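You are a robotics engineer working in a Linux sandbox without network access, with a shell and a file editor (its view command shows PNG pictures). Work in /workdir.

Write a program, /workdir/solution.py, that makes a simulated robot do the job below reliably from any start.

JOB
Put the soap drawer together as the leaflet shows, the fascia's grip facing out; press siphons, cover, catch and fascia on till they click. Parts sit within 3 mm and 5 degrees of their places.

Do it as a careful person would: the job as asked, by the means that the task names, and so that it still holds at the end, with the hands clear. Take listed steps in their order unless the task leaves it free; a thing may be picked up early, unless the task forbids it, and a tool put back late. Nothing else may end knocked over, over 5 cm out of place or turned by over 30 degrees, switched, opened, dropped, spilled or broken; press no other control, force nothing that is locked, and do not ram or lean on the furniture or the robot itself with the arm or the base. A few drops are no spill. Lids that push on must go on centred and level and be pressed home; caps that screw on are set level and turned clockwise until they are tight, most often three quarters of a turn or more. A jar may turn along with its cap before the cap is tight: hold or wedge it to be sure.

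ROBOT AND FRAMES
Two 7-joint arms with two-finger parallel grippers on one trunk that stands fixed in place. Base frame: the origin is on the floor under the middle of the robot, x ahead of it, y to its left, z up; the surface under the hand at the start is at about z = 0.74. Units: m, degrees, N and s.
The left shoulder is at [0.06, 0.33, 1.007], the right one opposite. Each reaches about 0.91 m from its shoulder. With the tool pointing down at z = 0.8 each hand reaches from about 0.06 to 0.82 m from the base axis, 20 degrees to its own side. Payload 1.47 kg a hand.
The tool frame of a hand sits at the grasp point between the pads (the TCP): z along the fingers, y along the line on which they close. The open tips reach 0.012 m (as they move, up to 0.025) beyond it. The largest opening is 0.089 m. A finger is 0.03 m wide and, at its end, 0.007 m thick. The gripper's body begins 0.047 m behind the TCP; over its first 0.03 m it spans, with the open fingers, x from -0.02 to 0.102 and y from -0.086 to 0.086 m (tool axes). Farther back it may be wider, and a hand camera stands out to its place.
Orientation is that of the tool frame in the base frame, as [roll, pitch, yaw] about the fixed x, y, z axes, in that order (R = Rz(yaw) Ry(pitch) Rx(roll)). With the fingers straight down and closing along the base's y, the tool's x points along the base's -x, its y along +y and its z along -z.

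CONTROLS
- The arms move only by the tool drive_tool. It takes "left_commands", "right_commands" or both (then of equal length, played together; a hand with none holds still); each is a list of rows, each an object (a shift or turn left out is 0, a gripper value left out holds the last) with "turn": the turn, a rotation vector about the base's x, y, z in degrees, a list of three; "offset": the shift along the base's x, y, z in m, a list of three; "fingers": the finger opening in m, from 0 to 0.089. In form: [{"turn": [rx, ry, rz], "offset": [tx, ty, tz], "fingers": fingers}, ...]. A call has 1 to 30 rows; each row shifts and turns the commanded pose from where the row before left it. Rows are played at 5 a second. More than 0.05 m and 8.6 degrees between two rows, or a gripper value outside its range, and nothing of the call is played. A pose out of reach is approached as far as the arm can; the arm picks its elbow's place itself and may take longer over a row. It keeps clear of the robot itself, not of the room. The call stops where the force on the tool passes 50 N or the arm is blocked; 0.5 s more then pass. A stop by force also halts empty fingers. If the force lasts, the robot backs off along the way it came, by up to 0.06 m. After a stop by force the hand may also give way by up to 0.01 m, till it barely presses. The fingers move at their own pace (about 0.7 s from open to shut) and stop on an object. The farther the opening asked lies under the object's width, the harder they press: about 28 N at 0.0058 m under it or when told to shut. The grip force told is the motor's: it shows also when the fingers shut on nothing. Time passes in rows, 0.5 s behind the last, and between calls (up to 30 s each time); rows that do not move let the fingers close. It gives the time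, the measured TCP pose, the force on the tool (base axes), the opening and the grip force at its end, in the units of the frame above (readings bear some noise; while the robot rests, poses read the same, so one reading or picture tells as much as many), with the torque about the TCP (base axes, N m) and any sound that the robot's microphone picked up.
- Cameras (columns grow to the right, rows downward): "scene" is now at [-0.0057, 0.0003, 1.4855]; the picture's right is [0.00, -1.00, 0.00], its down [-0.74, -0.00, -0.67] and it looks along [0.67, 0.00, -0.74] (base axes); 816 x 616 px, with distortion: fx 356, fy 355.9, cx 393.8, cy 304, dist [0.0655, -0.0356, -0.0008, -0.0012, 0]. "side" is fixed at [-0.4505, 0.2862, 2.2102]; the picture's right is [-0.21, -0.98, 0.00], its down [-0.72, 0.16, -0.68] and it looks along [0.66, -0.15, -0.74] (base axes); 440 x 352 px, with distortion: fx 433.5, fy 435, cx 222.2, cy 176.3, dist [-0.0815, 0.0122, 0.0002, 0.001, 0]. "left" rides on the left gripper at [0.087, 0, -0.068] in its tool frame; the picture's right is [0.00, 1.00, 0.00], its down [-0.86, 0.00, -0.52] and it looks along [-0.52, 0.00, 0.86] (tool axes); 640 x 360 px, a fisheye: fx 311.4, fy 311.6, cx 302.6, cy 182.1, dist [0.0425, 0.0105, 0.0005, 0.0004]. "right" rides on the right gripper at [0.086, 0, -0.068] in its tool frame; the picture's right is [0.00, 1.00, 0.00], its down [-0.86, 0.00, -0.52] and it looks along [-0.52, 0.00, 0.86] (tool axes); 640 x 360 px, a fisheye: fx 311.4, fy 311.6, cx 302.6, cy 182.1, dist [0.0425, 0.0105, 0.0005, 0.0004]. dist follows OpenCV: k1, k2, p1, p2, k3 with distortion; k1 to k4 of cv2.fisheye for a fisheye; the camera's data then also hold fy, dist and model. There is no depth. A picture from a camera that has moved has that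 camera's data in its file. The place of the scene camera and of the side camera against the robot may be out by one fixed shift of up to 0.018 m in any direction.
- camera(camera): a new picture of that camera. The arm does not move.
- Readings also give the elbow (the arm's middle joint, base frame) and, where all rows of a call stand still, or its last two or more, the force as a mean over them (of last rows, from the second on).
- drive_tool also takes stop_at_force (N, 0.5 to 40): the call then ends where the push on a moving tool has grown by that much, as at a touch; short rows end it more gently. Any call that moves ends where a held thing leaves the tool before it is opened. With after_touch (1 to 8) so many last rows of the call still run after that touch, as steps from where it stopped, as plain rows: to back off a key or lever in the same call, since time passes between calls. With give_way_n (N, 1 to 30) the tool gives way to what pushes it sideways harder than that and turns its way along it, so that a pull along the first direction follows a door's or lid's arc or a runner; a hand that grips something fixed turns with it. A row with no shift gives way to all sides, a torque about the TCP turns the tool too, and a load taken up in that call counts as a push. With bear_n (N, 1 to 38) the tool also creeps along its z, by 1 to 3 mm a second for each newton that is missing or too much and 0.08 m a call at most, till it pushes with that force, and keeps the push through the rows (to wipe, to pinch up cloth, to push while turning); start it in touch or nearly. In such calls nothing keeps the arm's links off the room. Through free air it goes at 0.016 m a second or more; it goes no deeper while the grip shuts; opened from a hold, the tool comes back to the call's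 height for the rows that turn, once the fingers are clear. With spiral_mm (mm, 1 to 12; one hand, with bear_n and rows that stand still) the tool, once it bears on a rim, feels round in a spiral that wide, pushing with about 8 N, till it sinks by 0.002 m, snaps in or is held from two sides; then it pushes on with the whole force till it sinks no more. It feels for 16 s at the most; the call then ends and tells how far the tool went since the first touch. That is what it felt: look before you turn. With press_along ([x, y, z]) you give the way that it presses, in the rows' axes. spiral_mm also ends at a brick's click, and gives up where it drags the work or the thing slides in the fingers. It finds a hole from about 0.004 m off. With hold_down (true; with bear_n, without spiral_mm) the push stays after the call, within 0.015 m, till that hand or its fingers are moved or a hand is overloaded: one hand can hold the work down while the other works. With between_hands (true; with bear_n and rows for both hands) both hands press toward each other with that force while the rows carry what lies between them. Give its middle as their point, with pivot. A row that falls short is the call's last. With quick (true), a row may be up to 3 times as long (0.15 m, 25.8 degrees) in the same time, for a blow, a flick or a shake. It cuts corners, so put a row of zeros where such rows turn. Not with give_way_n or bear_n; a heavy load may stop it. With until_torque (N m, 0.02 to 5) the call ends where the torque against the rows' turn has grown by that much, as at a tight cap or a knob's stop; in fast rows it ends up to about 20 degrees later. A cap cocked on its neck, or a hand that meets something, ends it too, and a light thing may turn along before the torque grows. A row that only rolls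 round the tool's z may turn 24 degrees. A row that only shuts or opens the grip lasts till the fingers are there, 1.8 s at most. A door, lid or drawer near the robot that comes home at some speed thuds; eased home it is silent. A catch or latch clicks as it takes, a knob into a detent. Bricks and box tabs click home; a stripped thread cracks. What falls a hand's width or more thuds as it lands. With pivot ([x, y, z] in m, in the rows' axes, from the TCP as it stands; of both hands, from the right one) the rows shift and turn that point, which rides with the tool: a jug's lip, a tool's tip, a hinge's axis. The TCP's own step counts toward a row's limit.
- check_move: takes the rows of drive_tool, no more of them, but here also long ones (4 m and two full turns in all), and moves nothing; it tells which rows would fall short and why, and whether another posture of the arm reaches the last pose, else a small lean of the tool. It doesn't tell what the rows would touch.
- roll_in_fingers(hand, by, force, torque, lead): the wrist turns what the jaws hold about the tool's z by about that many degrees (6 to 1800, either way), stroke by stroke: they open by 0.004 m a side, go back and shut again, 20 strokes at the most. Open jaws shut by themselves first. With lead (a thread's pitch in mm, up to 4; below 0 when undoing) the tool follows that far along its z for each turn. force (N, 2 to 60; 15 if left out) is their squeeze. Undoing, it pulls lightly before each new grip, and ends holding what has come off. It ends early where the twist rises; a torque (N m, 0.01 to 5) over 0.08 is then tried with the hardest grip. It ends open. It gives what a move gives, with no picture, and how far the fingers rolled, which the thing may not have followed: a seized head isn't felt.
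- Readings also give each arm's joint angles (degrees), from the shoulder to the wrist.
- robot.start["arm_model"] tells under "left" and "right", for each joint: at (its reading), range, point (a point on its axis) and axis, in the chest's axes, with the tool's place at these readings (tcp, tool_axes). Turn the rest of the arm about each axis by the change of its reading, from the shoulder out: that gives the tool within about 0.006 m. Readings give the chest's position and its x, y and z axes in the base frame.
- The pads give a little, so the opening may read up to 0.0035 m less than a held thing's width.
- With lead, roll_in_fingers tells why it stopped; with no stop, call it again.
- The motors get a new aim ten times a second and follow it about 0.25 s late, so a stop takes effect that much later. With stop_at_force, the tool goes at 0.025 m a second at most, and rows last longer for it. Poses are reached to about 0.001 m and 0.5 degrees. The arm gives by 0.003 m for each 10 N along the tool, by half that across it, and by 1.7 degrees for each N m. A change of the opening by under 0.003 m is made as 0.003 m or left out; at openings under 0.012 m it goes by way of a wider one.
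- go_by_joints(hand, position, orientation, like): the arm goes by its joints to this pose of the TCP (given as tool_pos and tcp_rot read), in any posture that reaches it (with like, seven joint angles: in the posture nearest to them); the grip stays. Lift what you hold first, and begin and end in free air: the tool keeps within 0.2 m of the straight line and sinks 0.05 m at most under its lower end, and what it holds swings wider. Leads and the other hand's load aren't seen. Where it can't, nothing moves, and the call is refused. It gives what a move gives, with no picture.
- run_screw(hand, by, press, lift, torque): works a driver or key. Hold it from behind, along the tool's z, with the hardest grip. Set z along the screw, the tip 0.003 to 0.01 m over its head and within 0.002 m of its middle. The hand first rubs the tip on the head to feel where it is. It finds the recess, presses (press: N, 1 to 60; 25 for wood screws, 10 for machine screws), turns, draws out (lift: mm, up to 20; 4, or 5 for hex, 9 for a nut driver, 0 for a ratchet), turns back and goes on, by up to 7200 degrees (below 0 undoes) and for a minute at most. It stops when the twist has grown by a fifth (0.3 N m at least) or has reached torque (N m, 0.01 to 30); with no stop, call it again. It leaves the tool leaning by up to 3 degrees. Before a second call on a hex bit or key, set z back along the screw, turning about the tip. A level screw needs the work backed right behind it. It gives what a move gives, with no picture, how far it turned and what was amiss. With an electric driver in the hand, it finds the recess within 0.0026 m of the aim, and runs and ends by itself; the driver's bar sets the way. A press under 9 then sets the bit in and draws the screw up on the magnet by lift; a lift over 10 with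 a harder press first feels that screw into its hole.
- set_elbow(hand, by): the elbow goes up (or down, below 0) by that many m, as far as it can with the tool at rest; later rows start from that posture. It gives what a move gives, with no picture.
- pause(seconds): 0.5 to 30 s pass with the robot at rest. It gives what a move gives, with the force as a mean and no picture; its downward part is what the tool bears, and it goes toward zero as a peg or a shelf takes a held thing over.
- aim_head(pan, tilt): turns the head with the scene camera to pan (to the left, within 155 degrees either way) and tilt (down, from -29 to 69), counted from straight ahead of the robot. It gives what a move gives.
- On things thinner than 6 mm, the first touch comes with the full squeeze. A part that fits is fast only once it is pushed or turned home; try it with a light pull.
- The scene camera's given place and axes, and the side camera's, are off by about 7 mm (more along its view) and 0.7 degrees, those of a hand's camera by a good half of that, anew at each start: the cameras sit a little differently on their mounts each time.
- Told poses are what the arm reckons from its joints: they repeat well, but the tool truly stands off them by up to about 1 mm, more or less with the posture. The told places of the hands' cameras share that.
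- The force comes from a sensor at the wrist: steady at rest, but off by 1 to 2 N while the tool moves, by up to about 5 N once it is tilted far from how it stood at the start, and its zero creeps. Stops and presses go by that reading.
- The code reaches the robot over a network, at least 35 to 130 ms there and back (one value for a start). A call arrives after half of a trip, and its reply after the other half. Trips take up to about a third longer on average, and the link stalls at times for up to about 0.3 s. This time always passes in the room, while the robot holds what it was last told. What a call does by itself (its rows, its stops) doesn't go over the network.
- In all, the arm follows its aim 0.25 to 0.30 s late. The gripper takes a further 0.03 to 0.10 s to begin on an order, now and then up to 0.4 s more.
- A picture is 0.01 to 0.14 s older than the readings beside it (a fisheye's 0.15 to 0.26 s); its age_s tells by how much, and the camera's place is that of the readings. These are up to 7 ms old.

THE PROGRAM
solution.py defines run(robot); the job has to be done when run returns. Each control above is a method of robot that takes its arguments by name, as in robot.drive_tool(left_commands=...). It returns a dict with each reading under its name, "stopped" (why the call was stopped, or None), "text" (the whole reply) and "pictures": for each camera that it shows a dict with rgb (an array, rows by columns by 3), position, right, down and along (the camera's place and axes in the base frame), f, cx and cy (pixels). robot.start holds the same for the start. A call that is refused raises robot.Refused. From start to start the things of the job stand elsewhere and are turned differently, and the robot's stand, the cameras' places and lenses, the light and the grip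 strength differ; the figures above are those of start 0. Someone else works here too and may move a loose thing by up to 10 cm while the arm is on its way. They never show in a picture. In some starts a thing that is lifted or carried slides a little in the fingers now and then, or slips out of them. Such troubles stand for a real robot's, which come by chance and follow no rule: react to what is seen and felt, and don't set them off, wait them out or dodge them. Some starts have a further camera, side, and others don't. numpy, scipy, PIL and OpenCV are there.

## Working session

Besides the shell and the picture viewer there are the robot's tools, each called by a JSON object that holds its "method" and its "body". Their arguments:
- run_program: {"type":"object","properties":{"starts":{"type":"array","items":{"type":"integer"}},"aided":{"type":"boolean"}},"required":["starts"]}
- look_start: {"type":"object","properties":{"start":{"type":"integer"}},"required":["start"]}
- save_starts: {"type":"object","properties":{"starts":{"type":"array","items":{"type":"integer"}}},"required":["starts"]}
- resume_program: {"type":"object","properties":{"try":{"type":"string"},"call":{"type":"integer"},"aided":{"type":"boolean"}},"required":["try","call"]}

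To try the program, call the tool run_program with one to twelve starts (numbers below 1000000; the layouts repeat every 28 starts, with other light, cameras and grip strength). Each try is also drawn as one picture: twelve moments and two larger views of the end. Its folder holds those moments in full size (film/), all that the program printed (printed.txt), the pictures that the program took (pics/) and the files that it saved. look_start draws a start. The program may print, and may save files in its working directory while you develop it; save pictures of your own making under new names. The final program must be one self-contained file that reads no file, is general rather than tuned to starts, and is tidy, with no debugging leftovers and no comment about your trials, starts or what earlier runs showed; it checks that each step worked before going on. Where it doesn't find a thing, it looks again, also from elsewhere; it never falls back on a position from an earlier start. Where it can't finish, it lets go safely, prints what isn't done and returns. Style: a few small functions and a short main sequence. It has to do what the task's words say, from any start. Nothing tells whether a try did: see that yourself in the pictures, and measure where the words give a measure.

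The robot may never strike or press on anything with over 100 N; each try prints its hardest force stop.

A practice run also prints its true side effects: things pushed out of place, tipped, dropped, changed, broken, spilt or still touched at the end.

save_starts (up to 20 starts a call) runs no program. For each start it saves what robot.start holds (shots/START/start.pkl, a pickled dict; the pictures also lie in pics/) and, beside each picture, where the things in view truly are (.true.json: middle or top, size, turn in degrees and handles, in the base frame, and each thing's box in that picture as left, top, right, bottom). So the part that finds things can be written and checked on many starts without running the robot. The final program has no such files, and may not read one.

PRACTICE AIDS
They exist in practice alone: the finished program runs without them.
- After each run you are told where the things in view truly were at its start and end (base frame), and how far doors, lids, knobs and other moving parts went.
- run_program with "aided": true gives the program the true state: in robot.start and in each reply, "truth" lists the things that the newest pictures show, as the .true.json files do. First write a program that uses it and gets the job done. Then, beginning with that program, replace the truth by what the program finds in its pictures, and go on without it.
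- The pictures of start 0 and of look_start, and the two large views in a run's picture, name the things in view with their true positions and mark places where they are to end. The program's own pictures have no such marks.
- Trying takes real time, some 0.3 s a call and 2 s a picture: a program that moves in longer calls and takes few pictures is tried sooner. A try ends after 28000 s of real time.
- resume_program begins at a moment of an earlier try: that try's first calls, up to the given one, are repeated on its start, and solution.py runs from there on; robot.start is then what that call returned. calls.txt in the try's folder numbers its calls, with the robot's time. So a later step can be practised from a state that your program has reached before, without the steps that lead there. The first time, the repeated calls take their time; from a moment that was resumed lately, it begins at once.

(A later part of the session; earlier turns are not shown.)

```bash
cd /workdir; cat src/a_geometry.py src/b_things.py src/f_find.py
```

```text
"""Assemble the soap drawer with two arms and their hand cameras.

Lengths are in mm and angles in degrees. Poses are 4 x 4 matrices in the base
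frame, lowered so that the table top is z = 0. A part's own frame has its origin
under its middle and the axes of the shell it is seated in: x across, y to the back.
"""
from collections import Counter
from contextlib import suppress
from dataclasses import dataclass, field, replace
from functools import partial
from itertools import islice, product

import cv2
import numpy as np
from numpy.linalg import inv, norm
from scipy import ndimage
from scipy.spatial import ConvexHull
from scipy.spatial.transform import Rotation


class Failed(Exception):
    """A step did not work out; the caller may try it in another way."""


# ---------------------------------------------------------------- geometry

def twist(v):
    """The pose made of a shift v[:3] and a rotation vector v[3:]; rows of v give several."""
    v = np.asarray(v, float)
    pose = np.tile(np.eye(4), (*v.shape[:-1], 1, 1))
    pose[..., :3, :3] = Rotation.from_rotvec(v[..., 3:], degrees=True).as_matrix()
    pose[..., :3, 3] = v[..., :3]
    return pose


def shift(x=0.0, y=0.0, z=0.0):
    pose = np.eye(4)
    pose[:3, 3] = x, y, z
    return pose


def turn(x=0.0, y=0.0, z=0.0):
    return twist([0, 0, 0, x, y, z])


def apply(pose, points):
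    return np.asarray(points, float) @ np.swapaxes(pose[..., :3, :3], -1, -2) + pose[..., None, :3, 3]


def unit(v):
    return v / (norm(v, axis=-1, keepdims=True) + 1e-12)


def heading_of(v):
    return np.degrees(np.arctan2(v[1], v[0]))


def difference(a, b):
    """The shift and the rotation vector, in base axes, that lead from pose a to pose b."""
    spin = Rotation.from_matrix(b[..., :3, :3] @ np.swapaxes(a[..., :3, :3], -1, -2))
    return b[..., :3, 3] - a[..., :3, 3], spin.as_rotvec(degrees=True)


def apart(a, b):
    """How far apart two poses are, as (distance, angle)."""
    return tuple(norm(part, axis=-1) for part in difference(a, b))


def box(x, y, z):
    """The corners of a box; each argument is a pair of limits, or a size about zero."""
    spans = [s if np.ndim(s) else (-s / 2, s / 2) for s in (x, y, z)]
    return np.array(list(product(*spans)), float)


def rod(diameter, z):
    angles = np.linspace(0, 2 * np.pi, 24, endpoint=False)
    return np.array([(diameter / 2 * np.cos(a), diameter / 2 * np.sin(a), h) for a in angles for h in z])


def skin(solids, spacing):
    """Points spread through the boxes around these solids."""
    return np.array([point for s in solids for point in product(
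        *(np.linspace(low, high, 2 + int((high - low) / spacing)) for low, high in zip(s.min(0), s.max(0))))])


def surface(solids, count):
    """Points strewn evenly over the faces of convex solids, and the outward normals there."""
    hulls = [ConvexHull(solid) for solid in solids]
    triangles = np.vstack([hull.points[hull.simplices] for hull in hulls])
    areas = np.cumsum(norm(np.cross(*np.diff(triangles, axis=1).swapaxes(0, 1)), axis=1))
    chosen = np.searchsorted(areas, (np.arange(count) + 0.5) / count * areas[-1])
    points = np.einsum("nk,nkc->nc", np.random.default_rng(0).dirichlet((1, 1, 1), count), triangles[chosen])
    return points, np.vstack([hull.equations for hull in hulls])[chosen, :3]


def lattice(low, high, cell):
    return np.stack(np.meshgrid(*(np.arange(a, b, cell) for a, b in zip(low, high)), indexing="ij"), -1)


def bounds(pose, solids, margin=0.0):
    """Solids as the boxes that the tests below take: (inverse pose, low corner, high corner)."""
    return [(inv(pose), s.min(0) - margin, s.max(0) + margin) for s in solids]


def gap(points, boxes):
    """The distance from each point to the nearest box; below zero inside one."""
    nearest = np.full(points.shape[:-1], 1e3)
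    for to_box, low, high in boxes:
        local = points @ to_box[:3, :3].T + to_box[:3, 3]
        out = np.maximum(low - local, local - high)
        nearest = np.minimum(nearest, norm(np.maximum(out, 0), axis=-1) + np.minimum(out.max(-1), 0))
    return nearest


def hidden(eye, points, boxes):
    """Whether a box lies on the line from the eye to each point."""
    hit = np.zeros(len(points), bool)
    for to_box, low, high in boxes:
        start = apply(to_box, np.atleast_2d(eye))
        ray = apply(to_box, points) - start + 1e-9
        a, b = (low - start) / ray, (high - start) / ray
        hit |= np.maximum(np.minimum(a, b).max(1), 0) < np.minimum(np.maximum(a, b).min(1), 1)
    return hit


def ramp(value, low, high):
    return np.clip((value - low) / (high - low), 0, 1)


DOWN = turn(y=180)


# ---------------------------------------------------------------- the things

UPRIGHT = np.eye(4)
ON_FRONT, ON_SIDE, ON_HEAD = turn(x=90), turn(y=90), turn(x=180)
BELOW, AHEAD = (0, 0, -1), (0, -1, 0)
FLOOR, RIM = 3.5, 51
LEDGE = [(x, -127, 5) for x in (-75, -30, 0, 30, 75)]


@dataclass
class Kind:
    """What a thing looks like, how it can lie, how it is gripped and where it belongs."""
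    tone: str                                       # the picture channel in which it stands out
    solids: list                                    # convex pieces; the last is its best handle
    rests: list = field(default_factory=lambda: [UPRIGHT])
    symmetry: int = 2                               # how many turns about its z leave it the same
    rounding: float = 0.0                           # radius of its edges
    outlined: bool = True                           # whether its silhouette is of use
    faces: list = field(default_factory=list)       # flat shapes: (corners, +1 in tone or -1 not)
    holes: list = field(default_factory=list)       # dark openings, face by face: (normal, half sizes, middles)
    bulk: list = None                               # the boxes to keep clear of, if not the solids
    pinch: int = 0                                  # the axis along which the fingers best close
    depth: float = 15.0                             # how far they reach down its handle
    seat: tuple = None                              # its place in the shell
    clicks: bool = True

    def __post_init__(self):
        self.bulk = self.bulk or self.solids
        corners = np.vstack(self.solids)
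        self.middle, self.size = (corners.min(0) + corners.max(0)) / 2, np.ptp(corners, axis=0).max()
        self.points, self.normals = surface(self.solids, 240)
        self.turns = np.array([turn(z=360 * k / self.symmetry) for k in range(self.symmetry)])

    def resting(self, rest, x=0.0, y=0.0, yaw=0.0):
        """Its pose when it lies in this way on the table, its middle over (x, y)."""
        middle, lowest = apply(rest, [self.middle])[0], apply(rest, np.vstack(self.solids))[:, 2].min()
        return shift(x, y) @ turn(z=yaw) @ shift(-middle[0], -middle[1], -lowest) @ rest

    def centre(self, pose):
        return apply(pose, [self.middle])[..., 0, :]

    def alike(self, a, b, distance=15, angle=30):
        """Whether two poses of it are much the same."""
        return norm(self.centre(a) - self.centre(b)) < distance and apart(a @ self.turns, b)[1].min() < angle

    def distinct(self, poses, distance, angle):
        """Those of the poses that are unlike all kept before them."""
        kept = []
        for pose in poses:
            if not any(self.alike(pose, other, distance, angle) for other in kept):
                kept.append(pose)
                yield pose


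def siphon(tone, diameter, bore, y):
    body = np.vstack([rod(diameter, (0, 34.5)), rod(diameter - 3, (36.5,))])
    return Kind(tone, [body], [ON_FRONT, UPRIGHT, ON_HEAD], symmetry=24, seat=(6, y, 9),
                holes=[(BELOW, (bore / 2, bore / 2, 0), [(0, 0, 0)])])


def plate(tone, width, x, y):
    marks = [(box(24, (side, side), (z - 0.8, z + 0.8)), -1) for side in (-2, 2) for z in (18, 27, 36)]
    return Kind(tone, [box(width, 4, (2.5, 46)), box(28, 6, (46, 67.3))], [ON_FRONT], faces=marks, seat=(x, y, 4),
                clicks=False)


def leaflet():
    steps = [box(424, (38 * k, 152), (0, 66 * k + 66)) for k in range(4)]
    return Kind("grey", [apply(turn(x=-30), box(424, (0, 3), (0, 305)))], symmetry=1, bulk=steps)


def shell():
    walls = [((x - 1.5, x + 1.5), 214) for x in (-83.5, -20.5, 32.5, 83.5)]
    walls += [(x, (y - 1.5, y + 1.5)) for x, y in ((170, -108.5), (170, 108.5), ((-19, 31), 1.5))]
    fittings = [box(170, 220, (0, 2)), box(170, (-134, -110), (0, 33)), box((-8, 20), (82, 110), (0, RIM))]
    fittings += [box((x - 2, x + 2), (y - 6, y + 6), (0, 48)) for x, y in ((-80, 30), (-24, 30), (36, -10), (80, -10))]
    fittings += [box((0, 12), (y - 6, y + 6), (0, 38)) for y in (-52, 42)]
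    return Kind("rim", [box(170, 220, (0, RIM)), box(*walls[-1], (0, RIM))], symmetry=1, outlined=False, pinch=1,
                faces=[(box(*wall, (RIM, RIM)), 1) for wall in walls],
                bulk=[*fittings, *(box(*wall, (0, RIM)) for wall in walls)])


def cover():
    stripes = [(box(34, (y - 1.5, y + 1.5), (10, 10)), -1) for y in (-44, -37, -30, 30, 37, 44)]
    skirt = [(wall * (side, side, 1), 1) for side in (-1, 1)
             for wall in (box((21.5, 23.5), 104, (0, 0)), box(47, (50, 52), (0, 0)))]
    return Kind("pale", [box(55, 111, (0, 10)), box(12, 40, (10, 26))], [UPRIGHT, ON_HEAD, turn(y=143)], outlined=False,
                faces=[(box(55, 111, (10, 10)), 1), *stripes, *skirt], depth=12, seat=(6, -53.5, 44))


KINDS = {
    "leaflet": leaflet(),
    "shell": shell(),
    "block": Kind("wood", [box(80, 90, (0, 18))], rounding=1.5),
    "gate": plate("teal", 59, -52, 30),
    "divider": plate("dull", 47, 58, -10),
    "cover": cover(),
    "fascia": Kind("white", [box(190, 22, (0, 72))], [turn(x=87), UPRIGHT, turn(x=-90)], symmetry=1, rounding=3,
                   holes=[(BELOW, (10.5, 3.5, 0), [(-55, 0, 0), (55, 0, 0)]), (AHEAD, (52, 0, 19), [(0, -11, 44)])],
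                   pinch=1, depth=17, seat=(0, -123, 5)),
    "green siphon": siphon("green", 24, 15, 42),
    "blue siphon": siphon("blue", 20, 11, -52),
    "catch": Kind("orange", [box(24, 18, (0, 25))], [ON_FRONT, UPRIGHT, ON_HEAD, ON_SIDE], rounding=1, depth=9,
                  holes=[(BELOW, (7.5, 4.5, 0), [(0, 0, 0)])], seat=(6, 95, 38.5)),
}
ORDER = ["green siphon", "blue siphon", "divider", "gate", "cover", "catch", "fascia"]
PLATES = ("gate", "divider")
SLOTS = [shift(0, y, 4) for y in (-22, 22)]


# ---------------------------------------------------------------- finding things

@dataclass
class Sighting:
    """One way in which a thing may lie, and how well the pictures bear it out."""
    pose: np.ndarray
    support: float      # the share of its edges that is found
    score: float        # that, and what else speaks for it

    @property
    def clarity(self):
        return min(self.score, self.support + 0.15)


def around(point, radius):
    return (*np.maximum(point[:2] - radius, AREA[:2]), *np.minimum(point[:2] + radius, AREA[2:]))


def starting_poses(bench, name, shots, area, anyhow):
    """Rough poses of a thing, each with how far it may be off."""
    kind, boxes = KINDS[name], bench.boxes(name, margin=1)
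    known = [bench.poses[name]] if name in bench.poses else []
    if name == "leaflet":
        return [(pose, WIDE) for pose in leaflet_guesses(shots, area)]
    rough = known + [lifted(pose, FLOOR * bench.in_shell(name, pose)) for pose in guesses(kind, shots, area, boxes)]
    if name in PLATES and "block" in bench.poses:
        rough += [bench.poses["block"] @ quarter @ slot for quarter in (UPRIGHT, turn(z=90)) for slot in SLOTS]
    tumbled = known + tumbled_guesses(kind, shots, area, boxes) if anyhow else []
    return [(pose, WIDE if name == "fascia" else ON_TABLE) for pose in rough] + [(pose, ANYHOW) for pose in tumbled]


def recognise(bench, name, shots, area, anyhow=False):
    """The distinct ways in which the thing may lie in the area, the likeliest first."""
    kind, boxes, found = KINDS[name], bench.boxes(name, margin=1), []
    for guess, spread in starting_poses(bench, name, shots, area, anyhow):
        pose, support = refine(kind, shots, guess, boxes, spread)
        if not kind.seat or possible(kind, shots, pose, boxes):
            evidence = evidence_for(kind, shots, pose, boxes)
            trusted = name in bench.sure and kind.alike(pose, bench.poses[name], 150 if name == "shell" else 15)
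            trusted = trusted or name in PLATES and pose[2, 2] > 0.9
            found.append(Sighting(pose, support, support + (-0.06 if spread is ANYHOW else 0.5 * evidence + 0.3 * trusted)))
    least = max([0.15 if anyhow else 0.2, *(one.support - 0.2 for one in found)])
    found = sorted((one for one in found if one.support > least), key=lambda one: -one.score)
    return [one for i, one in enumerate(found) if not any(kind.alike(one.pose, better.pose) for better in found[:i])]


def update(bench, name, shots, area, anyhow=False):
    """Notes where the shots show the thing; returns the ways of lying that are still in question."""
    if name in PLATES and "block" in bench.poses:
        update(bench, "block", shots, around(bench.poses["block"][:3, 3], 170))
    found = recognise(bench, name, shots, area, anyhow)
    found = [one for one in found if one.score > found[0].score - 0.18]
    if found:
        bench.poses[name] = found[0].pose
        plain = not anyhow and (len(found) == 1 or not KINDS[name].holes)
        (bench.sure.add if plain else bench.sure.discard)(name)
    return found


def look(bench, arms, target, distance, wish):
    """A picture of the target from the easiest place; wish(tools, eyes) adds to the cost of places."""
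    boxes, choices = bench.boxes(margin=15), []
    for arm in arms:
        ahead = heading_of(target - arm.shoulder)
        options = np.array(list(product((0, 20, 40, 55), range(0, 360, 30), (0, 60, 140))))
        tools = np.array([shift(*target) @ turn(z=ahead) @ turn(y=-lean) @ turn(z=heading) @ DOWN
                          @ shift(z=-distance - more) for lean, heading, more in options])
        eyes = apply(tools, [CAMERA])[:, 0]
        costs = ease(bench, arm, tools, OPEN, boxes) + wish(tools, eyes) + options[:, 0] / 100 + options[:, 2] / 100
        costs += 2 * ramp(unit(eyes - target)[:, 2], 0.6, 0.3) + 3 * ramp(room(tools, hand_balls(OPEN), []), 40, 20)
        costs += 5 * hidden(eyes, target + 25 * unit(eyes - target), [b for b in bench.boxes() if gap(target, [b]) > 8])
        choices.append((costs.min(), arm, tools[costs.argmin()]))
    cost, arm, tool = min(choices, key=lambda choice: choice[0])
    if not np.isfinite(cost):
        raise Failed("there is no place to look from")
    park(bench, bench.other(arm))
    travel(bench, arm, tool, OPEN)
    return arm.snap()


def novelty(shots):
    """A wish for places unlike those of these shots."""
    return lambda tools, _: sum(2 * ramp(apart(tools, shot.tool)[1], 100, 0) for shot in shots)


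def survey(bench, heading=90):
    """Pictures of the whole table from high up."""
    shots = []
    for arm, side in zip(bench.arms, (1, -1)):
        park(bench, bench.other(arm))
        for y in (100, 340):
            travel(bench, arm, shift(570, side * y, 320) @ turn(z=side * heading) @ turn(y=15) @ DOWN, OPEN)
            shots.append(arm.snap())
    return shots


def take_stock(bench, shots, names):
    """Finds these things anew in pictures of the whole table; they are yet to be seen from close by."""
    for name in names:
        bench.poses.pop(name, None)
    bench.sure -= {*names}
    for name in names:
        update(bench, name, shots, AREA)
    bench.sure -= {*names} - {"shell"}


def loose(bench):
    return [name for name in KINDS if name not in (*bench.seated, "leaflet", "shell")]


def places(bench, name):
    """Where to look for a thing: where it was, where new surveys of the table show it, and in the shell."""
    kind = KINDS[name]
    if name in bench.poses:
        yield kind.centre(bench.poses[name])
    for heading in (90, -90):
        shots = survey(bench, heading)
        update(bench, "shell", shots, AREA)
        take_stock(bench, shots, loose(bench))
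        if name in bench.poses:
            yield kind.centre(bench.poses[name])
        if kind.seat:
            yield blob(kind, shots, AREA, bench.boxes(name))
            yield KINDS["shell"].centre(bench.poses["shell"])


def inspect(bench, name, target):
    """The ways a thing may lie near the target, seen from close by and from as many sides as that takes."""
    kind, shots, rivals, anyhow = KINDS[name], [], [], False
    for count in range(4):
        poses = [one.pose for one in rivals] or [bench.poses.get(name, UPRIGHT)]
        normals = np.reshape([pose[:3, :3] @ face[0] for pose in poses for face in kind.holes], (-1, 3))

        def wish(tools, eyes):
            facing = unit(eyes - target) @ normals.T
            return novelty(shots)(tools, eyes) - 1.5 * ramp(facing if rivals else abs(facing), 0.3, 0.65).sum(1)

        shots.append(look(bench, bench.arms, target, 50 + 0.55 * kind.size, wish))
        anyhow = bool(kind.seat) and count > 1 and (anyhow or not rivals or rivals[0].clarity < 0.45)
        rivals = update(bench, name, shots, around(target, 120 + kind.size / 2), anyhow)
        if rivals:
            before, target = target, kind.centre(rivals[0].pose)
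            decided = name in bench.sure or anyhow
            if decided and rivals[0].clarity > 0.45 and norm(target - before) < 40 and count >= bench.upset:
                break
        elif count > 1:
            break
    return rivals


def locate(bench, name):
    """Finds a thing; tells whether it is seen clearly. If not, the least vague sighting is noted, if any."""
    visited, vague = [], []
    for target in places(bench, name):
        if all(norm((target - other)[:2]) > 50 for other in visited):
            visited.append(target)
            vague += inspect(bench, name, target)[:1]
            if vague and vague[-1].clarity > 0.3:
                return True
    if name == "shell":
        raise Failed("the shell is not to be seen")
    bench.poses.pop(name, None)
    bench.sure.discard(name)
    if vague:
        bench.poses[name] = max(vague, key=lambda one: one.clarity).pose
    return False


def sits(bench, name):
    """Whether a picture along the shell's compartments shows the part in its seat."""
    kind, shots = KINDS[name], []
    for _ in range(2):
        shell = bench.poses["shell"]
        target = kind.centre(shell @ bench.seated[name])

        def wish(tools, eyes):
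            return novelty(shots)(tools, eyes) + 4 * abs(unit(eyes - target) @ shell[:3, 0])

        shots.append(look(bench, bench.arms, target, 60 + 0.4 * kind.size, wish))
        update(bench, "shell", shots[-1:], around(shell[:3, 3], 200))
        seat = bench.poses["shell"] @ bench.seated[name]
        pose, support = refine(kind, shots[-1:], seat, bench.boxes(name), (1, 1, 2, 1.5, 1.5, 1.5))
        if support > (0.25 if "siphon" in name else 0.4) and kind.alike(seat, pose, 4, 4):
            return True
    return False


def calibrate(bench, arm):
    """Finds how the camera truly sits on the hand, from views of the shell's rim from all sides."""
    shots, places = [], []
    for _ in range(9):
        shot = look(bench, [arm], apply(bench.poses["shell"], [(0, 0, RIM)])[0], 190, novelty(shots[-3:]))
        if update(bench, "shell", [shot], around(bench.poses["shell"][:3, 3], 240)):
            shots.append(shot)
            places.append(bench.poses["shell"][:3, 3])
        if len(shots) >= 4:
            rough = shift(*np.mean(places[-4:], 0) - places[-1]) @ bench.poses["shell"]
            if fit_mount(bench, arm, shots[-4:], rough):
                return
    raise Failed(f"the {arm.side} camera could not be calibrated")


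def fit_mount(bench, arm, shots, rough):
    """Fits the camera's mount, the shell's pose and a little play for each shot; tells if they agree."""
    cameras = [shot.camera for shot in shots]

    def unpack(x):
        return twist(x[:6] * (5, 5, 7, 0.5, 0.5, 0.5)), rough @ twist([*x[6:9] * (6, 6, 0.5), 0, 0, 2 * x[9]])

    def place(x, i):
        mount, pose = unpack(x)
        return cameras[i] @ inv(cameras[i] @ mount) @ shift(*0.25 * x[10 + 3 * i:13 + 3 * i]) @ pose

    x, support = fit(KINDS["shell"], shots, place, 10 + 3 * len(shots), [], (18, 14, 10, 7, 5, 3, 3, 1.5, 1.5))
    if support < 0.5 or abs(x).max() > 5:
        return False
    mount, pose = unpack(x)
    arm.mount, arm.table = arm.mount @ mount, arm.table + pose[2, 3]
    bench.poses["shell"] = shift(z=-pose[2, 3]) @ pose
    return True


def get_bearings(bench):
    """Finds the leaflet and the shell, calibrates both cameras on the shell, then finds all the rest."""
    for heading in (90, -90, 150):
        shots = survey(bench, heading)
        for name, chosen in product(("leaflet", "shell"), (shots, shots[:2], shots[2:])):
            if name not in bench.poses:
                update(bench, name, chosen, AREA)
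        if "shell" in bench.poses and "leaflet" in bench.poses:
            for arm in bench.arms[::-1]:
                calibrate(bench, arm)
            return take_stock(bench, shots, ["leaflet", *loose(bench)])
    raise Failed("the shell and the leaflet are not to be seen")
```

```bash
cd /workdir; cat src/c_vision.py
```

```text
# ---------------------------------------------------------------- vision

# Colours as (log red/green, log blue/green), counted from the colour of the table.
COLOURS = {"green": (-0.44, -0.55), "blue": (-0.37, 0.28), "teal": (-0.74, -0.14), "orange": (0.77, -0.99),
           "wood": (0.35, -0.49), "grey": (0.19, -0.18)}
ON_TABLE, WIDE, ANYHOW = (5, 5, 0, 0, 0, 10), (15, 15, 0, 0, 0, 6), (5, 5, 5, 11, 11, 11)
BLUR = 0.4      # pixels


class Shot:
    """A picture of a hand camera, with the pose of the hand that took it."""

    def __init__(self, arm, picture):
        self.arm, self.lens, self.tool, self.opening = arm, picture, arm.pose, arm.opening
        self.told = shift(*np.multiply(picture["position"], 1000))
        self.told[:3, :3] = Rotation.from_matrix(
            np.transpose([picture["right"], picture["down"], picture["along"]])).as_matrix()
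        self.rgb = picture["rgb"].astype(np.float32)
        self.fingers = bounds(self.tool, finger_solids(self.opening))
        self.tones = {}

    @property
    def camera(self):
        return shift(z=-self.arm.table) @ self.told @ self.arm.mount

    def project(self, points, to_camera=None):
        """The pixels of points; they are in the base frame unless `to_camera` tells otherwise."""
        x, y, z = apply(inv(self.camera) if to_camera is None else to_camera, points).T
        radius = np.hypot(x, y) + 1e-9
        angle = np.arctan2(radius, z)
        scale = angle * np.polyval([*self.lens["dist"][3::-1], 1], angle ** 2) / radius
        return np.stack([self.lens["f"] * x * scale + self.lens["cx"],
                         self.lens["fy"] * y * scale + self.lens["cy"]], -1)

    def shows(self, points, boxes=()):
        """Which points are inside the picture, and not behind the fingers or these boxes."""
        pixels = self.project(points)
        inside = ((pixels > 4) & (pixels < np.subtract(self.rgb.shape[1::-1], 5))).all(1)
        return inside & ~hidden(self.camera[:3, 3], points, [*self.fingers, *boxes])

    def tone(self, name):
        """How much each pixel has the look of that name, from 0 to 1."""
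        if name not in self.tones:
            self.tones[name] = self.make_tone(name).astype(np.float32)
        return self.tones[name]

    def make_tone(self, name):
        if name == "log":
            return np.log(cv2.GaussianBlur(self.rgb, (0, 0), 0.7) + 4)
        if name == "light":
            return self.tone("log")[..., 1]
        if name == "chroma":
            chroma = self.tone("log")[..., ::2] - self.tone("light")[..., None]
            return chroma - self.arm.table_colour
        if name == "table":
            return ramp(norm(self.tone("chroma"), axis=-1), 0.16, 0.08)
        if name == "table light":
            weight = cv2.resize(self.tone("table"), None, fx=1 / 8, fy=1 / 8, interpolation=cv2.INTER_AREA) + 1e-4
            light = cv2.resize(self.tone("light"), weight.shape[::-1], interpolation=cv2.INTER_AREA)
            local = cv2.GaussianBlur(weight * light, (0, 0), 10) / cv2.GaussianBlur(weight, (0, 0), 10)
            return self.tone("light") - cv2.resize(local, self.rgb.shape[1::-1])
        if name == "pale":
            return ramp(self.tone("table light"), -0.25, 0.35) * ramp(norm(self.tone("chroma") - (-0.06, 0.04), axis=-1), 0.22, 0.1)
        if name == "white":
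            return self.tone("grey") * ramp(self.tone("table light"), -0.6, 0.3)
        if name == "dull":
            bluish = np.interp(cv2.GaussianBlur(self.tone("grey"), (0, 0), 0.7), (0.1, 0.5, 0.72, 0.95), (0, 1, 1, 0.3))
            return bluish * ramp(self.tone("table light"), 0.6, 0.2) * (1 - self.tone("ridge"))
        if name == "greyish":
            return ramp(cv2.dilate(self.tone("grey"), np.ones((5, 5))), 0.2, 0.6)
        if name == "ridge":
            return ramp(cv2.morphologyEx(self.tone("light"), cv2.MORPH_TOPHAT, np.ones((13, 13))), 0, 0.7) * self.tone("greyish")
        if name == "rim":
            step = ramp(self.tone("light") - cv2.erode(self.tone("light"), np.ones((9, 9))), 0.1, 0.8)
            return (self.tone("ridge") + step * self.tone("greyish")) / 2
        colour = np.array(COLOURS[name])
        share = self.tone("chroma") @ colour / (colour @ colour)
        off = norm(self.tone("chroma") - np.clip(share, 0, 1.3)[..., None] * colour, axis=-1)
        return np.clip(share, 0, 1) * np.exp(-(off / (0.06 + 0.25 * norm(colour))) ** 2)


def sample(image, pixels):
    pixels = np.asarray(pixels, np.float32)
    return cv2.remap(image, pixels[..., 0], pixels[..., 1], cv2.INTER_LINEAR, borderMode=cv2.BORDER_REPLICATE)


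def table_colour(shot):
    """The commonest bluish colour of a picture, as the measure for all other colours."""
    chroma = (shot.tone("log")[..., ::2] - shot.tone("light")[..., None]).reshape(-1, 2)[::7]
    bluish = chroma[chroma[:, 1] - chroma[:, 0] >= np.percentile(chroma[:, 1] - chroma[:, 0], 80) - 0.1]
    return np.median(bluish, 0)


def hull_samples(corners, eye, spacing):
    """Points along the outline of a convex shape as the eye sees it, with tangents and outward normals."""
    ahead = unit(corners.mean(0) - eye)
    across = unit(np.cross(ahead, (0.3, 0.5, 0.8)))
    flat = (corners - eye) @ np.transpose([across, np.cross(ahead, across)]) / ((corners - eye) @ ahead)[:, None]
    ring = corners[cv2.convexHull(np.float32(1000 * flat), returnPoints=False).ravel()]
    sides = np.roll(ring, -1, 0) - ring
    counts = np.maximum(1, np.round(norm(sides, axis=1) / spacing)).astype(int)
    shares = np.concatenate([(np.arange(n) + 0.5) / n for n in counts])[:, None]
    sides = np.repeat(sides, counts, 0)
    points = np.repeat(ring, counts, 0) + shares * sides
    outward = unit(np.cross(sides, points - eye))
    return points, unit(sides), outward * np.sign(((points - corners.mean(0)) * outward).sum(1))[:, None]


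def outline(kind, eye):
    """A thing's visible edges in its own frame: points, tangents and the way into its tone."""
    spacing = max(norm(eye) / 70, np.ptp(kind.solids[0], axis=0).max() / 40)
    found = []
    for i, solid in enumerate(kind.solids if kind.outlined else []):
        core = solid - kind.rounding * np.sign(solid - solid.mean(0))
        points, tangents, outward = hull_samples(core, eye, spacing)
        points = points + kind.rounding * outward
        others = bounds(UPRIGHT, kind.solids[:i] + kind.solids[i + 1:])
        keep = ~hidden(eye, eye + 3 * (points + 0.7 * outward - eye), others)
        found.append((points[keep], tangents[keep], -outward[keep]))
    for corners, sign in kind.faces:
        points, tangents, outward = hull_samples(corners, eye, spacing)
        keep = ~hidden(eye, points + 0.5 * unit(eye - points), bounds(UPRIGHT, kind.solids))
        keep &= ((eye - corners[0]) * (corners[0] - kind.solids[0].mean(0)))[np.ptp(corners, axis=0).argmin()] > 0
        found.append((points[keep], tangents[keep], -sign * outward[keep]))
    return [np.vstack(part) for part in zip(*found)]


def find_edges(shot, tone, pixels, normals, reach):
    """The offset along each normal to the best edge, and how clear that edge is (0 to 1).

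    A wide search goes by the tone. A narrow one goes by plain colour, which has no bias,
    and only asks that the tone be on the right side.
    """
    steps = np.arange(-reach - 2, reach + 2.1, 0.5)
    line = pixels[:, None] + steps[:, None] * normals[:, None]
    lines = [line + k * normals[:, None, ::-1] * (1, -1) for k in (-1.3, 0, 1.3)]
    profile, middle, fitting = sum(sample(shot.tone(tone), one) for one in lines) * 3, len(steps) // 2, 1.0
    if reach <= 2:
        outside, inside = profile[:, :middle].min(1), profile[:, middle:].max(1)
        fitting = ramp(inside - outside, 0.3, 1.2) * ramp(outside, 7, 4)
        colours = sum(sample(shot.rgb, one) for one in lines) / 3
        contrast = unit(colours[:, middle + 2:middle + 6].mean(1) - colours[:, middle - 5:middle - 1].mean(1))
        profile = np.einsum("nsc,nc->ns", colours, contrast) / 20
    slope = profile[:, 4:] + profile[:, 3:-1] - profile[:, 1:-3] - profile[:, :-4]
    steps = steps[2:-2]
    best = 1 + np.argmax((slope * (1 - 0.4 * (steps / reach) ** 2))[:, 1:-1], 1)
    before, peak, after = (slope[np.arange(len(best)), best + k] for k in (-1, 0, 1))
    fraction = np.clip((before - after) / np.minimum(before - 2 * peak + after, -1e-6) / 2, -1, 1)
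    return steps[best] + fraction / 2, fitting * ramp(peak, 0.2, 0.8)


def measure(shot, kind, pose, boxes, reach):
    """The thing's edge points that the shot shows: (points, pixels, normals, offsets, clarity)."""
    to_camera = inv(shot.camera) @ pose
    points, tangents, inward = outline(kind, inv(to_camera)[:3, 3])
    shown = shot.shows(apply(pose, points), boxes)
    if shown.sum() < 4:
        return None
    points, tangents, inward = points[shown], tangents[shown], inward[shown]
    pixels = shot.project(points, to_camera)
    normals = unit(shot.project(points + 0.1 * tangents, to_camera) - pixels)[:, ::-1] * (1, -1)
    normals *= np.sign(((shot.project(points + 0.1 * inward, to_camera) - pixels) * normals).sum(1))[:, None]
    return points, pixels, normals, *find_edges(shot, kind.tone, pixels, normals, reach)


def fit(kind, shots, place, count, boxes, reaches):
    """Fits a thing's edges to the shots.

    place(x, i) gives the thing's pose for shot i from `count` unknowns x, each expected to
    lie within about 1 of 0. Returns x and the share of the edges that were found in place.
    One more unknown lets all edges swell alike, as blur makes them do.
    """
    x, support = np.zeros(count + 1), 0.0
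    for reach in reaches:
        rows, offsets, clarity = [], [], []
        for i, shot in enumerate(shots):
            seen = measure(shot, kind, place(x[:-1], i), boxes, reach)
            if seen:
                points, pixels, normals = seen[:3]
                moved = [shot.project(points, inv(shot.camera) @ place(x[:-1] + 0.01 * d, i)) for d in np.eye(count)]
                rows.append(np.einsum("knc,nc->nk", [*moved, pixels + 0.01 * BLUR * normals] - pixels, normals) / 0.01)
                offsets.append(seen[3] - BLUR * x[-1])
                clarity.append(seen[4])
        if not rows:
            return x[:-1], 0.0
        rows, offsets, clarity = np.vstack(rows), np.concatenate(offsets), np.concatenate(clarity)
        step = np.zeros_like(x)
        for spread in np.geomspace(reach, max(0.4, reach / 8), 8):
            weights = clarity / (spread ** 2 + (offsets - rows @ step) ** 2) / 4
            step = np.linalg.solve(rows.T @ (rows * weights[:, None]) + np.eye(len(x)), rows.T @ (weights * offsets) - x)
        x = x + step
        support = np.sum(clarity * np.exp(-(offsets - rows @ step) ** 2)) / (len(clarity) + 4)
    return x[:-1], support


def refine(kind, shots, pose, boxes, spread=ON_TABLE, axes=np.eye(4)):
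    """The pose that fits the shots best, and its support.

    `spread` tells how far it may be off along and about each of the axes.
    """
    frame = axes.copy()
    frame[:3, 3] = kind.centre(pose)
    freedom = np.diag(spread)[np.nonzero(spread)]
    nearest = min(norm(shot.camera[:3, 3] - frame[:3, 3]) for shot in shots)
    widest = np.clip(1.5 * max(spread[:3]) * shots[0].lens["f"] / nearest, 5, 24)

    def place(x, _=None):
        return frame @ twist(x @ freedom) @ inv(frame) @ pose

    x, support = fit(kind, shots, place, len(freedom), boxes, [*np.geomspace(widest, 3, 4), 3, 1.5, 1.5])
    return place(x), support


def hole_evidence(shots, pose, boxes, normal, half, middles):
    """From 1 if a face's openings are seen where this pose has them, to -1 if seen not to be there."""
    votes, around = [], np.array([side * axis for side in (-1, 1) for axis in np.eye(3) if axis @ half])
    for shot, middle in product(shots, middles):
        facing = unit(apply(inv(pose), [shot.camera[:3, 3]])[0] - middle) @ normal
        points = apply(pose, np.vstack([middle + 0.4 * around * half, middle + around * np.add(half, 2)]))
        if facing > 0.3 and shot.shows(points, boxes).all():
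            inside, outside = sample(shot.tone("light"), shot.project(points)[None]).reshape(2, -1)
            votes.append((facing ** 2, ramp(outside.min() - np.median(inside), 0.06, 0.16)
                          - ramp(np.median(outside) - np.median(inside), 0.13, 0.03)))
    return sum(weight * vote for weight, vote in votes) / (0.05 + sum(weight for weight, _ in votes))


def filling(shots, tone, points, boxes):
    """For each point, how much it has the tone in the shots that show it; 0.25 if none does."""
    total, count = 0.1, 0.4
    for shot in shots:
        columns, rows = np.clip(shot.project(points), 0, np.subtract(shot.rgb.shape[1::-1], 1)).round().astype(int).T
        shown = shot.shows(points, boxes)
        total, count = total + shown * shot.tone(tone)[rows, columns], count + shown
    return total / count


def possible(kind, shots, pose, boxes):
    """Whether a part at this pose has its tone inside its outline, too, and is not sunk in something else."""
    inside = apply(pose, kind.points - 1.5 * kind.normals)
    sunk = np.mean(np.minimum(gap(inside, boxes), inside[:, 2]) < -2)
    return sunk < 0.35 and np.percentile(filling(shots, kind.tone, inside, boxes), 75) > (0.14 if kind.tone in COLOURS else 0.3)


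def evidence_for(kind, shots, pose, boxes):
    """What speaks for the thing lying this way round: its openings, or the ledge at the shell's front."""
    if kind is KINDS["shell"]:
        return filling(shots, "grey", apply(pose, LEDGE), boxes + bounds(pose, kind.solids)).mean() * 2 - 0.5
    return sum(hole_evidence(shots, pose, boxes, *face) for face in kind.holes)


def top_view(shots, tone, height, area, cell, boxes):
    """The tone on a level plane, merged from the shots, for the area (x0, y0, x1, y1)."""
    size = np.ceil(np.subtract(area[2:], area[:2]) / cell / 4).astype(int)
    x, y = np.meshgrid(*(area[k] + cell * (4 * np.arange(size[k]) + 1.5) for k in (0, 1)))
    points = np.stack([x.ravel(), y.ravel(), np.full(x.size, height)], 1)
    total, weights = 0, 1e-6
    for shot in shots:
        rays = shot.camera[:3, 3] - points
        weight = shot.shows(points, boxes) * (300 * rays[:, 2] / (rays ** 2).sum(1)) ** 3
        coarse = np.float32(np.dstack([shot.project(points).reshape(*x.shape, 2), weight.reshape(x.shape)]))
        coarse[..., 2] *= cv2.erode(np.uint8(coarse[..., 2] > 0), None)
        fine = cv2.resize(coarse, None, fx=4, fy=4)
        total, weights = total + fine[..., 2] * sample(shot.tone(tone), fine[..., :2]), weights + fine[..., 2]
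    return np.float32(total / weights)


def peaks(view, pattern, yaws, area, cell):
    """The two best places (x, y, yaw) for a pattern in a top view."""
    best, best_yaw = np.zeros_like(view), np.zeros_like(view)
    half = len(pattern) // 2
    for yaw in yaws:
        turned = cv2.warpAffine(pattern, cv2.getRotationMatrix2D((half, half), -float(yaw), 1), pattern.shape)
        score = cv2.filter2D(view, -1, turned, borderType=cv2.BORDER_CONSTANT)
        best_yaw[score > best] = yaw
        best = np.maximum(best, score)
    found, least = [], max(0.1, 0.55 * best.max())
    while len(found) < 2 and best.max() > least:
        row, column = np.unravel_index(best.argmax(), best.shape)
        found.append((area[0] + cell * column, area[1] + cell * row, best_yaw[row, column]))
        cv2.circle(best, (int(column), int(row)), half, 0, -1)
    return found


def plan_of(kind, pose, cell):
    """A thing seen from above: its tone counts for it, and that tone round about it against it."""
    half = int(max(norm(apply(pose, solid)[:, :2], axis=1).max() for solid in kind.solids) / cell) + 7
    inside = np.zeros((2 * half + 1,) * 2, np.uint8)
    for corners, sign in [(solid, 1) for solid in kind.solids] if kind.outlined else kind.faces:
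        ring = cv2.convexHull(np.int32(16 * (apply(pose, corners)[:, :2] / cell + half)))
        cv2.fillConvexPoly(inside, ring, int(sign > 0), cv2.LINE_8, 4)
    around = cv2.dilate(inside, cv2.getStructuringElement(cv2.MORPH_ELLIPSE, (11, 11))) - inside
    return np.float32(inside / inside.sum() - around / around.sum())


def guesses(kind, shots, area, boxes):
    """Rough poses of a thing that rests somewhere in the area (x0, y0, x1, y1)."""
    cell = 1.5 if kind.size < 80 else 2.0 if kind.size < 150 else 3.0
    found = []
    for rest in kind.rests:
        pose = kind.resting(rest)
        top = apply(pose, np.vstack(kind.solids))[:, 2].max()
        heights = (0.25 * top, 0.85 * top) if kind.outlined else [apply(pose, kind.faces[0][0])[:, 2].mean()]
        view = np.min([top_view(shots, kind.tone, height, area, cell, boxes) for height in heights], 0)
        yaws = np.arange(0, 360 if kind.tone == "rim" else 180, 15 if kind.size < 50 else 4)
        extra = range(0, 360, {"orange": 30, "wood": 90}.get(kind.tone, 180))
        places = peaks(view, plan_of(kind, pose, cell), yaws, area, cell)
        found += [kind.resting(rest, x, y, yaw + more) for x, y, yaw in places for more in extra]
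    return list(kind.distinct(found, 15, 20))


def threshold(kind):
    """How much of its tone tells a thing from its background."""
    return 0.25 if kind.tone in COLOURS else 0.55


def blob(kind, shots, area, boxes):
    """The point in the area round which the shots agree best on the thing's tone."""
    grid = lattice((*area[:2], 3), (*area[2:], 100), 7)
    points = grid.reshape(-1, 3)
    fill = ramp(filling(shots, kind.tone, points, boxes) - threshold(kind), 0, 0.2) * (gap(points, boxes) > 0)
    return points[ndimage.gaussian_filter(fill.reshape(grid.shape[:3]), kind.size / 40).argmax()]


def tumbled_guesses(kind, shots, area, boxes):
    """Rough poses of a thing that may lie anyhow: many random ones climb till they cover the most of its tone."""
    centre, cell, dice = blob(kind, shots, area, boxes), kind.size / 32, np.random.default_rng(0)
    grid = lattice(centre - kind.size, centre + kind.size, cell)
    points = grid.reshape(-1, 3)
    blocked = np.minimum(gap(points, boxes), points[:, 2]) < -1
    tones = [sample(shot.tone(kind.tone), shot.project(points).reshape(len(grid), -1, 2)).ravel() for shot in shots]
    gains = np.transpose([shot.shows(points, boxes) * (tone - threshold(kind)) for shot, tone in zip(shots, tones)])
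    sights = unit(np.array([shot.camera[:3, 3] for shot in shots]) - centre).T
    normals = kind.normals * (kind.outlined | (abs(kind.normals[:, 2:]) > 0.5))
    poses = shift(*centre) @ twist(dice.normal(size=(200, 6)) * (0, 0, 0, 150, 150, 150))
    for spread in np.geomspace(1, 0.06, 24):
        steps = spread * dice.normal(size=(9 * 200, 6)) * np.repeat((0.15 * kind.size, 29), 3)
        tried = np.concatenate([poses[None], poses @ twist(steps).reshape(9, 200, 4, 4)])
        cells = np.int32((apply(tried, kind.points - kind.middle) - points[0]) / cell + 0.5)
        cells = np.ravel_multi_index(np.moveaxis(cells, -1, 0), grid.shape[:3], mode="clip")
        facing = np.maximum(normals @ (tried[..., :3, :3].swapaxes(-1, -2) @ sights), 0)
        scores = np.einsum("tnps,tnps->tn", facing, gains[cells]) / len(shots) - 0.3 * blocked[cells].sum(-1)
        poses = tried[scores.argmax(0), np.arange(200)]
    poses = poses[np.argsort(-scores.max(0))] @ shift(*-kind.middle)
    return [max(pose @ kind.turns, key=lambda one: one[2, 1]) for pose in islice(kind.distinct(poses, 5, 12), 16)]


def leaflet_guesses(shots, area):
    """Rough poses of the leaflet, from the line on which it meets the table."""
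    pattern = np.zeros((85, 85), np.float32)
    pattern[3:-3, 37:48] = -1 / 529
    pattern[8:-8, 43:48] = 1 / 345
    places = peaks(top_view(shots, "grey", 0, area, 6, []), pattern, range(-36, 37, 3), area, 6)
    return [shift(x, y) @ turn(z=yaw - 90) for x, y, yaw in places]
```

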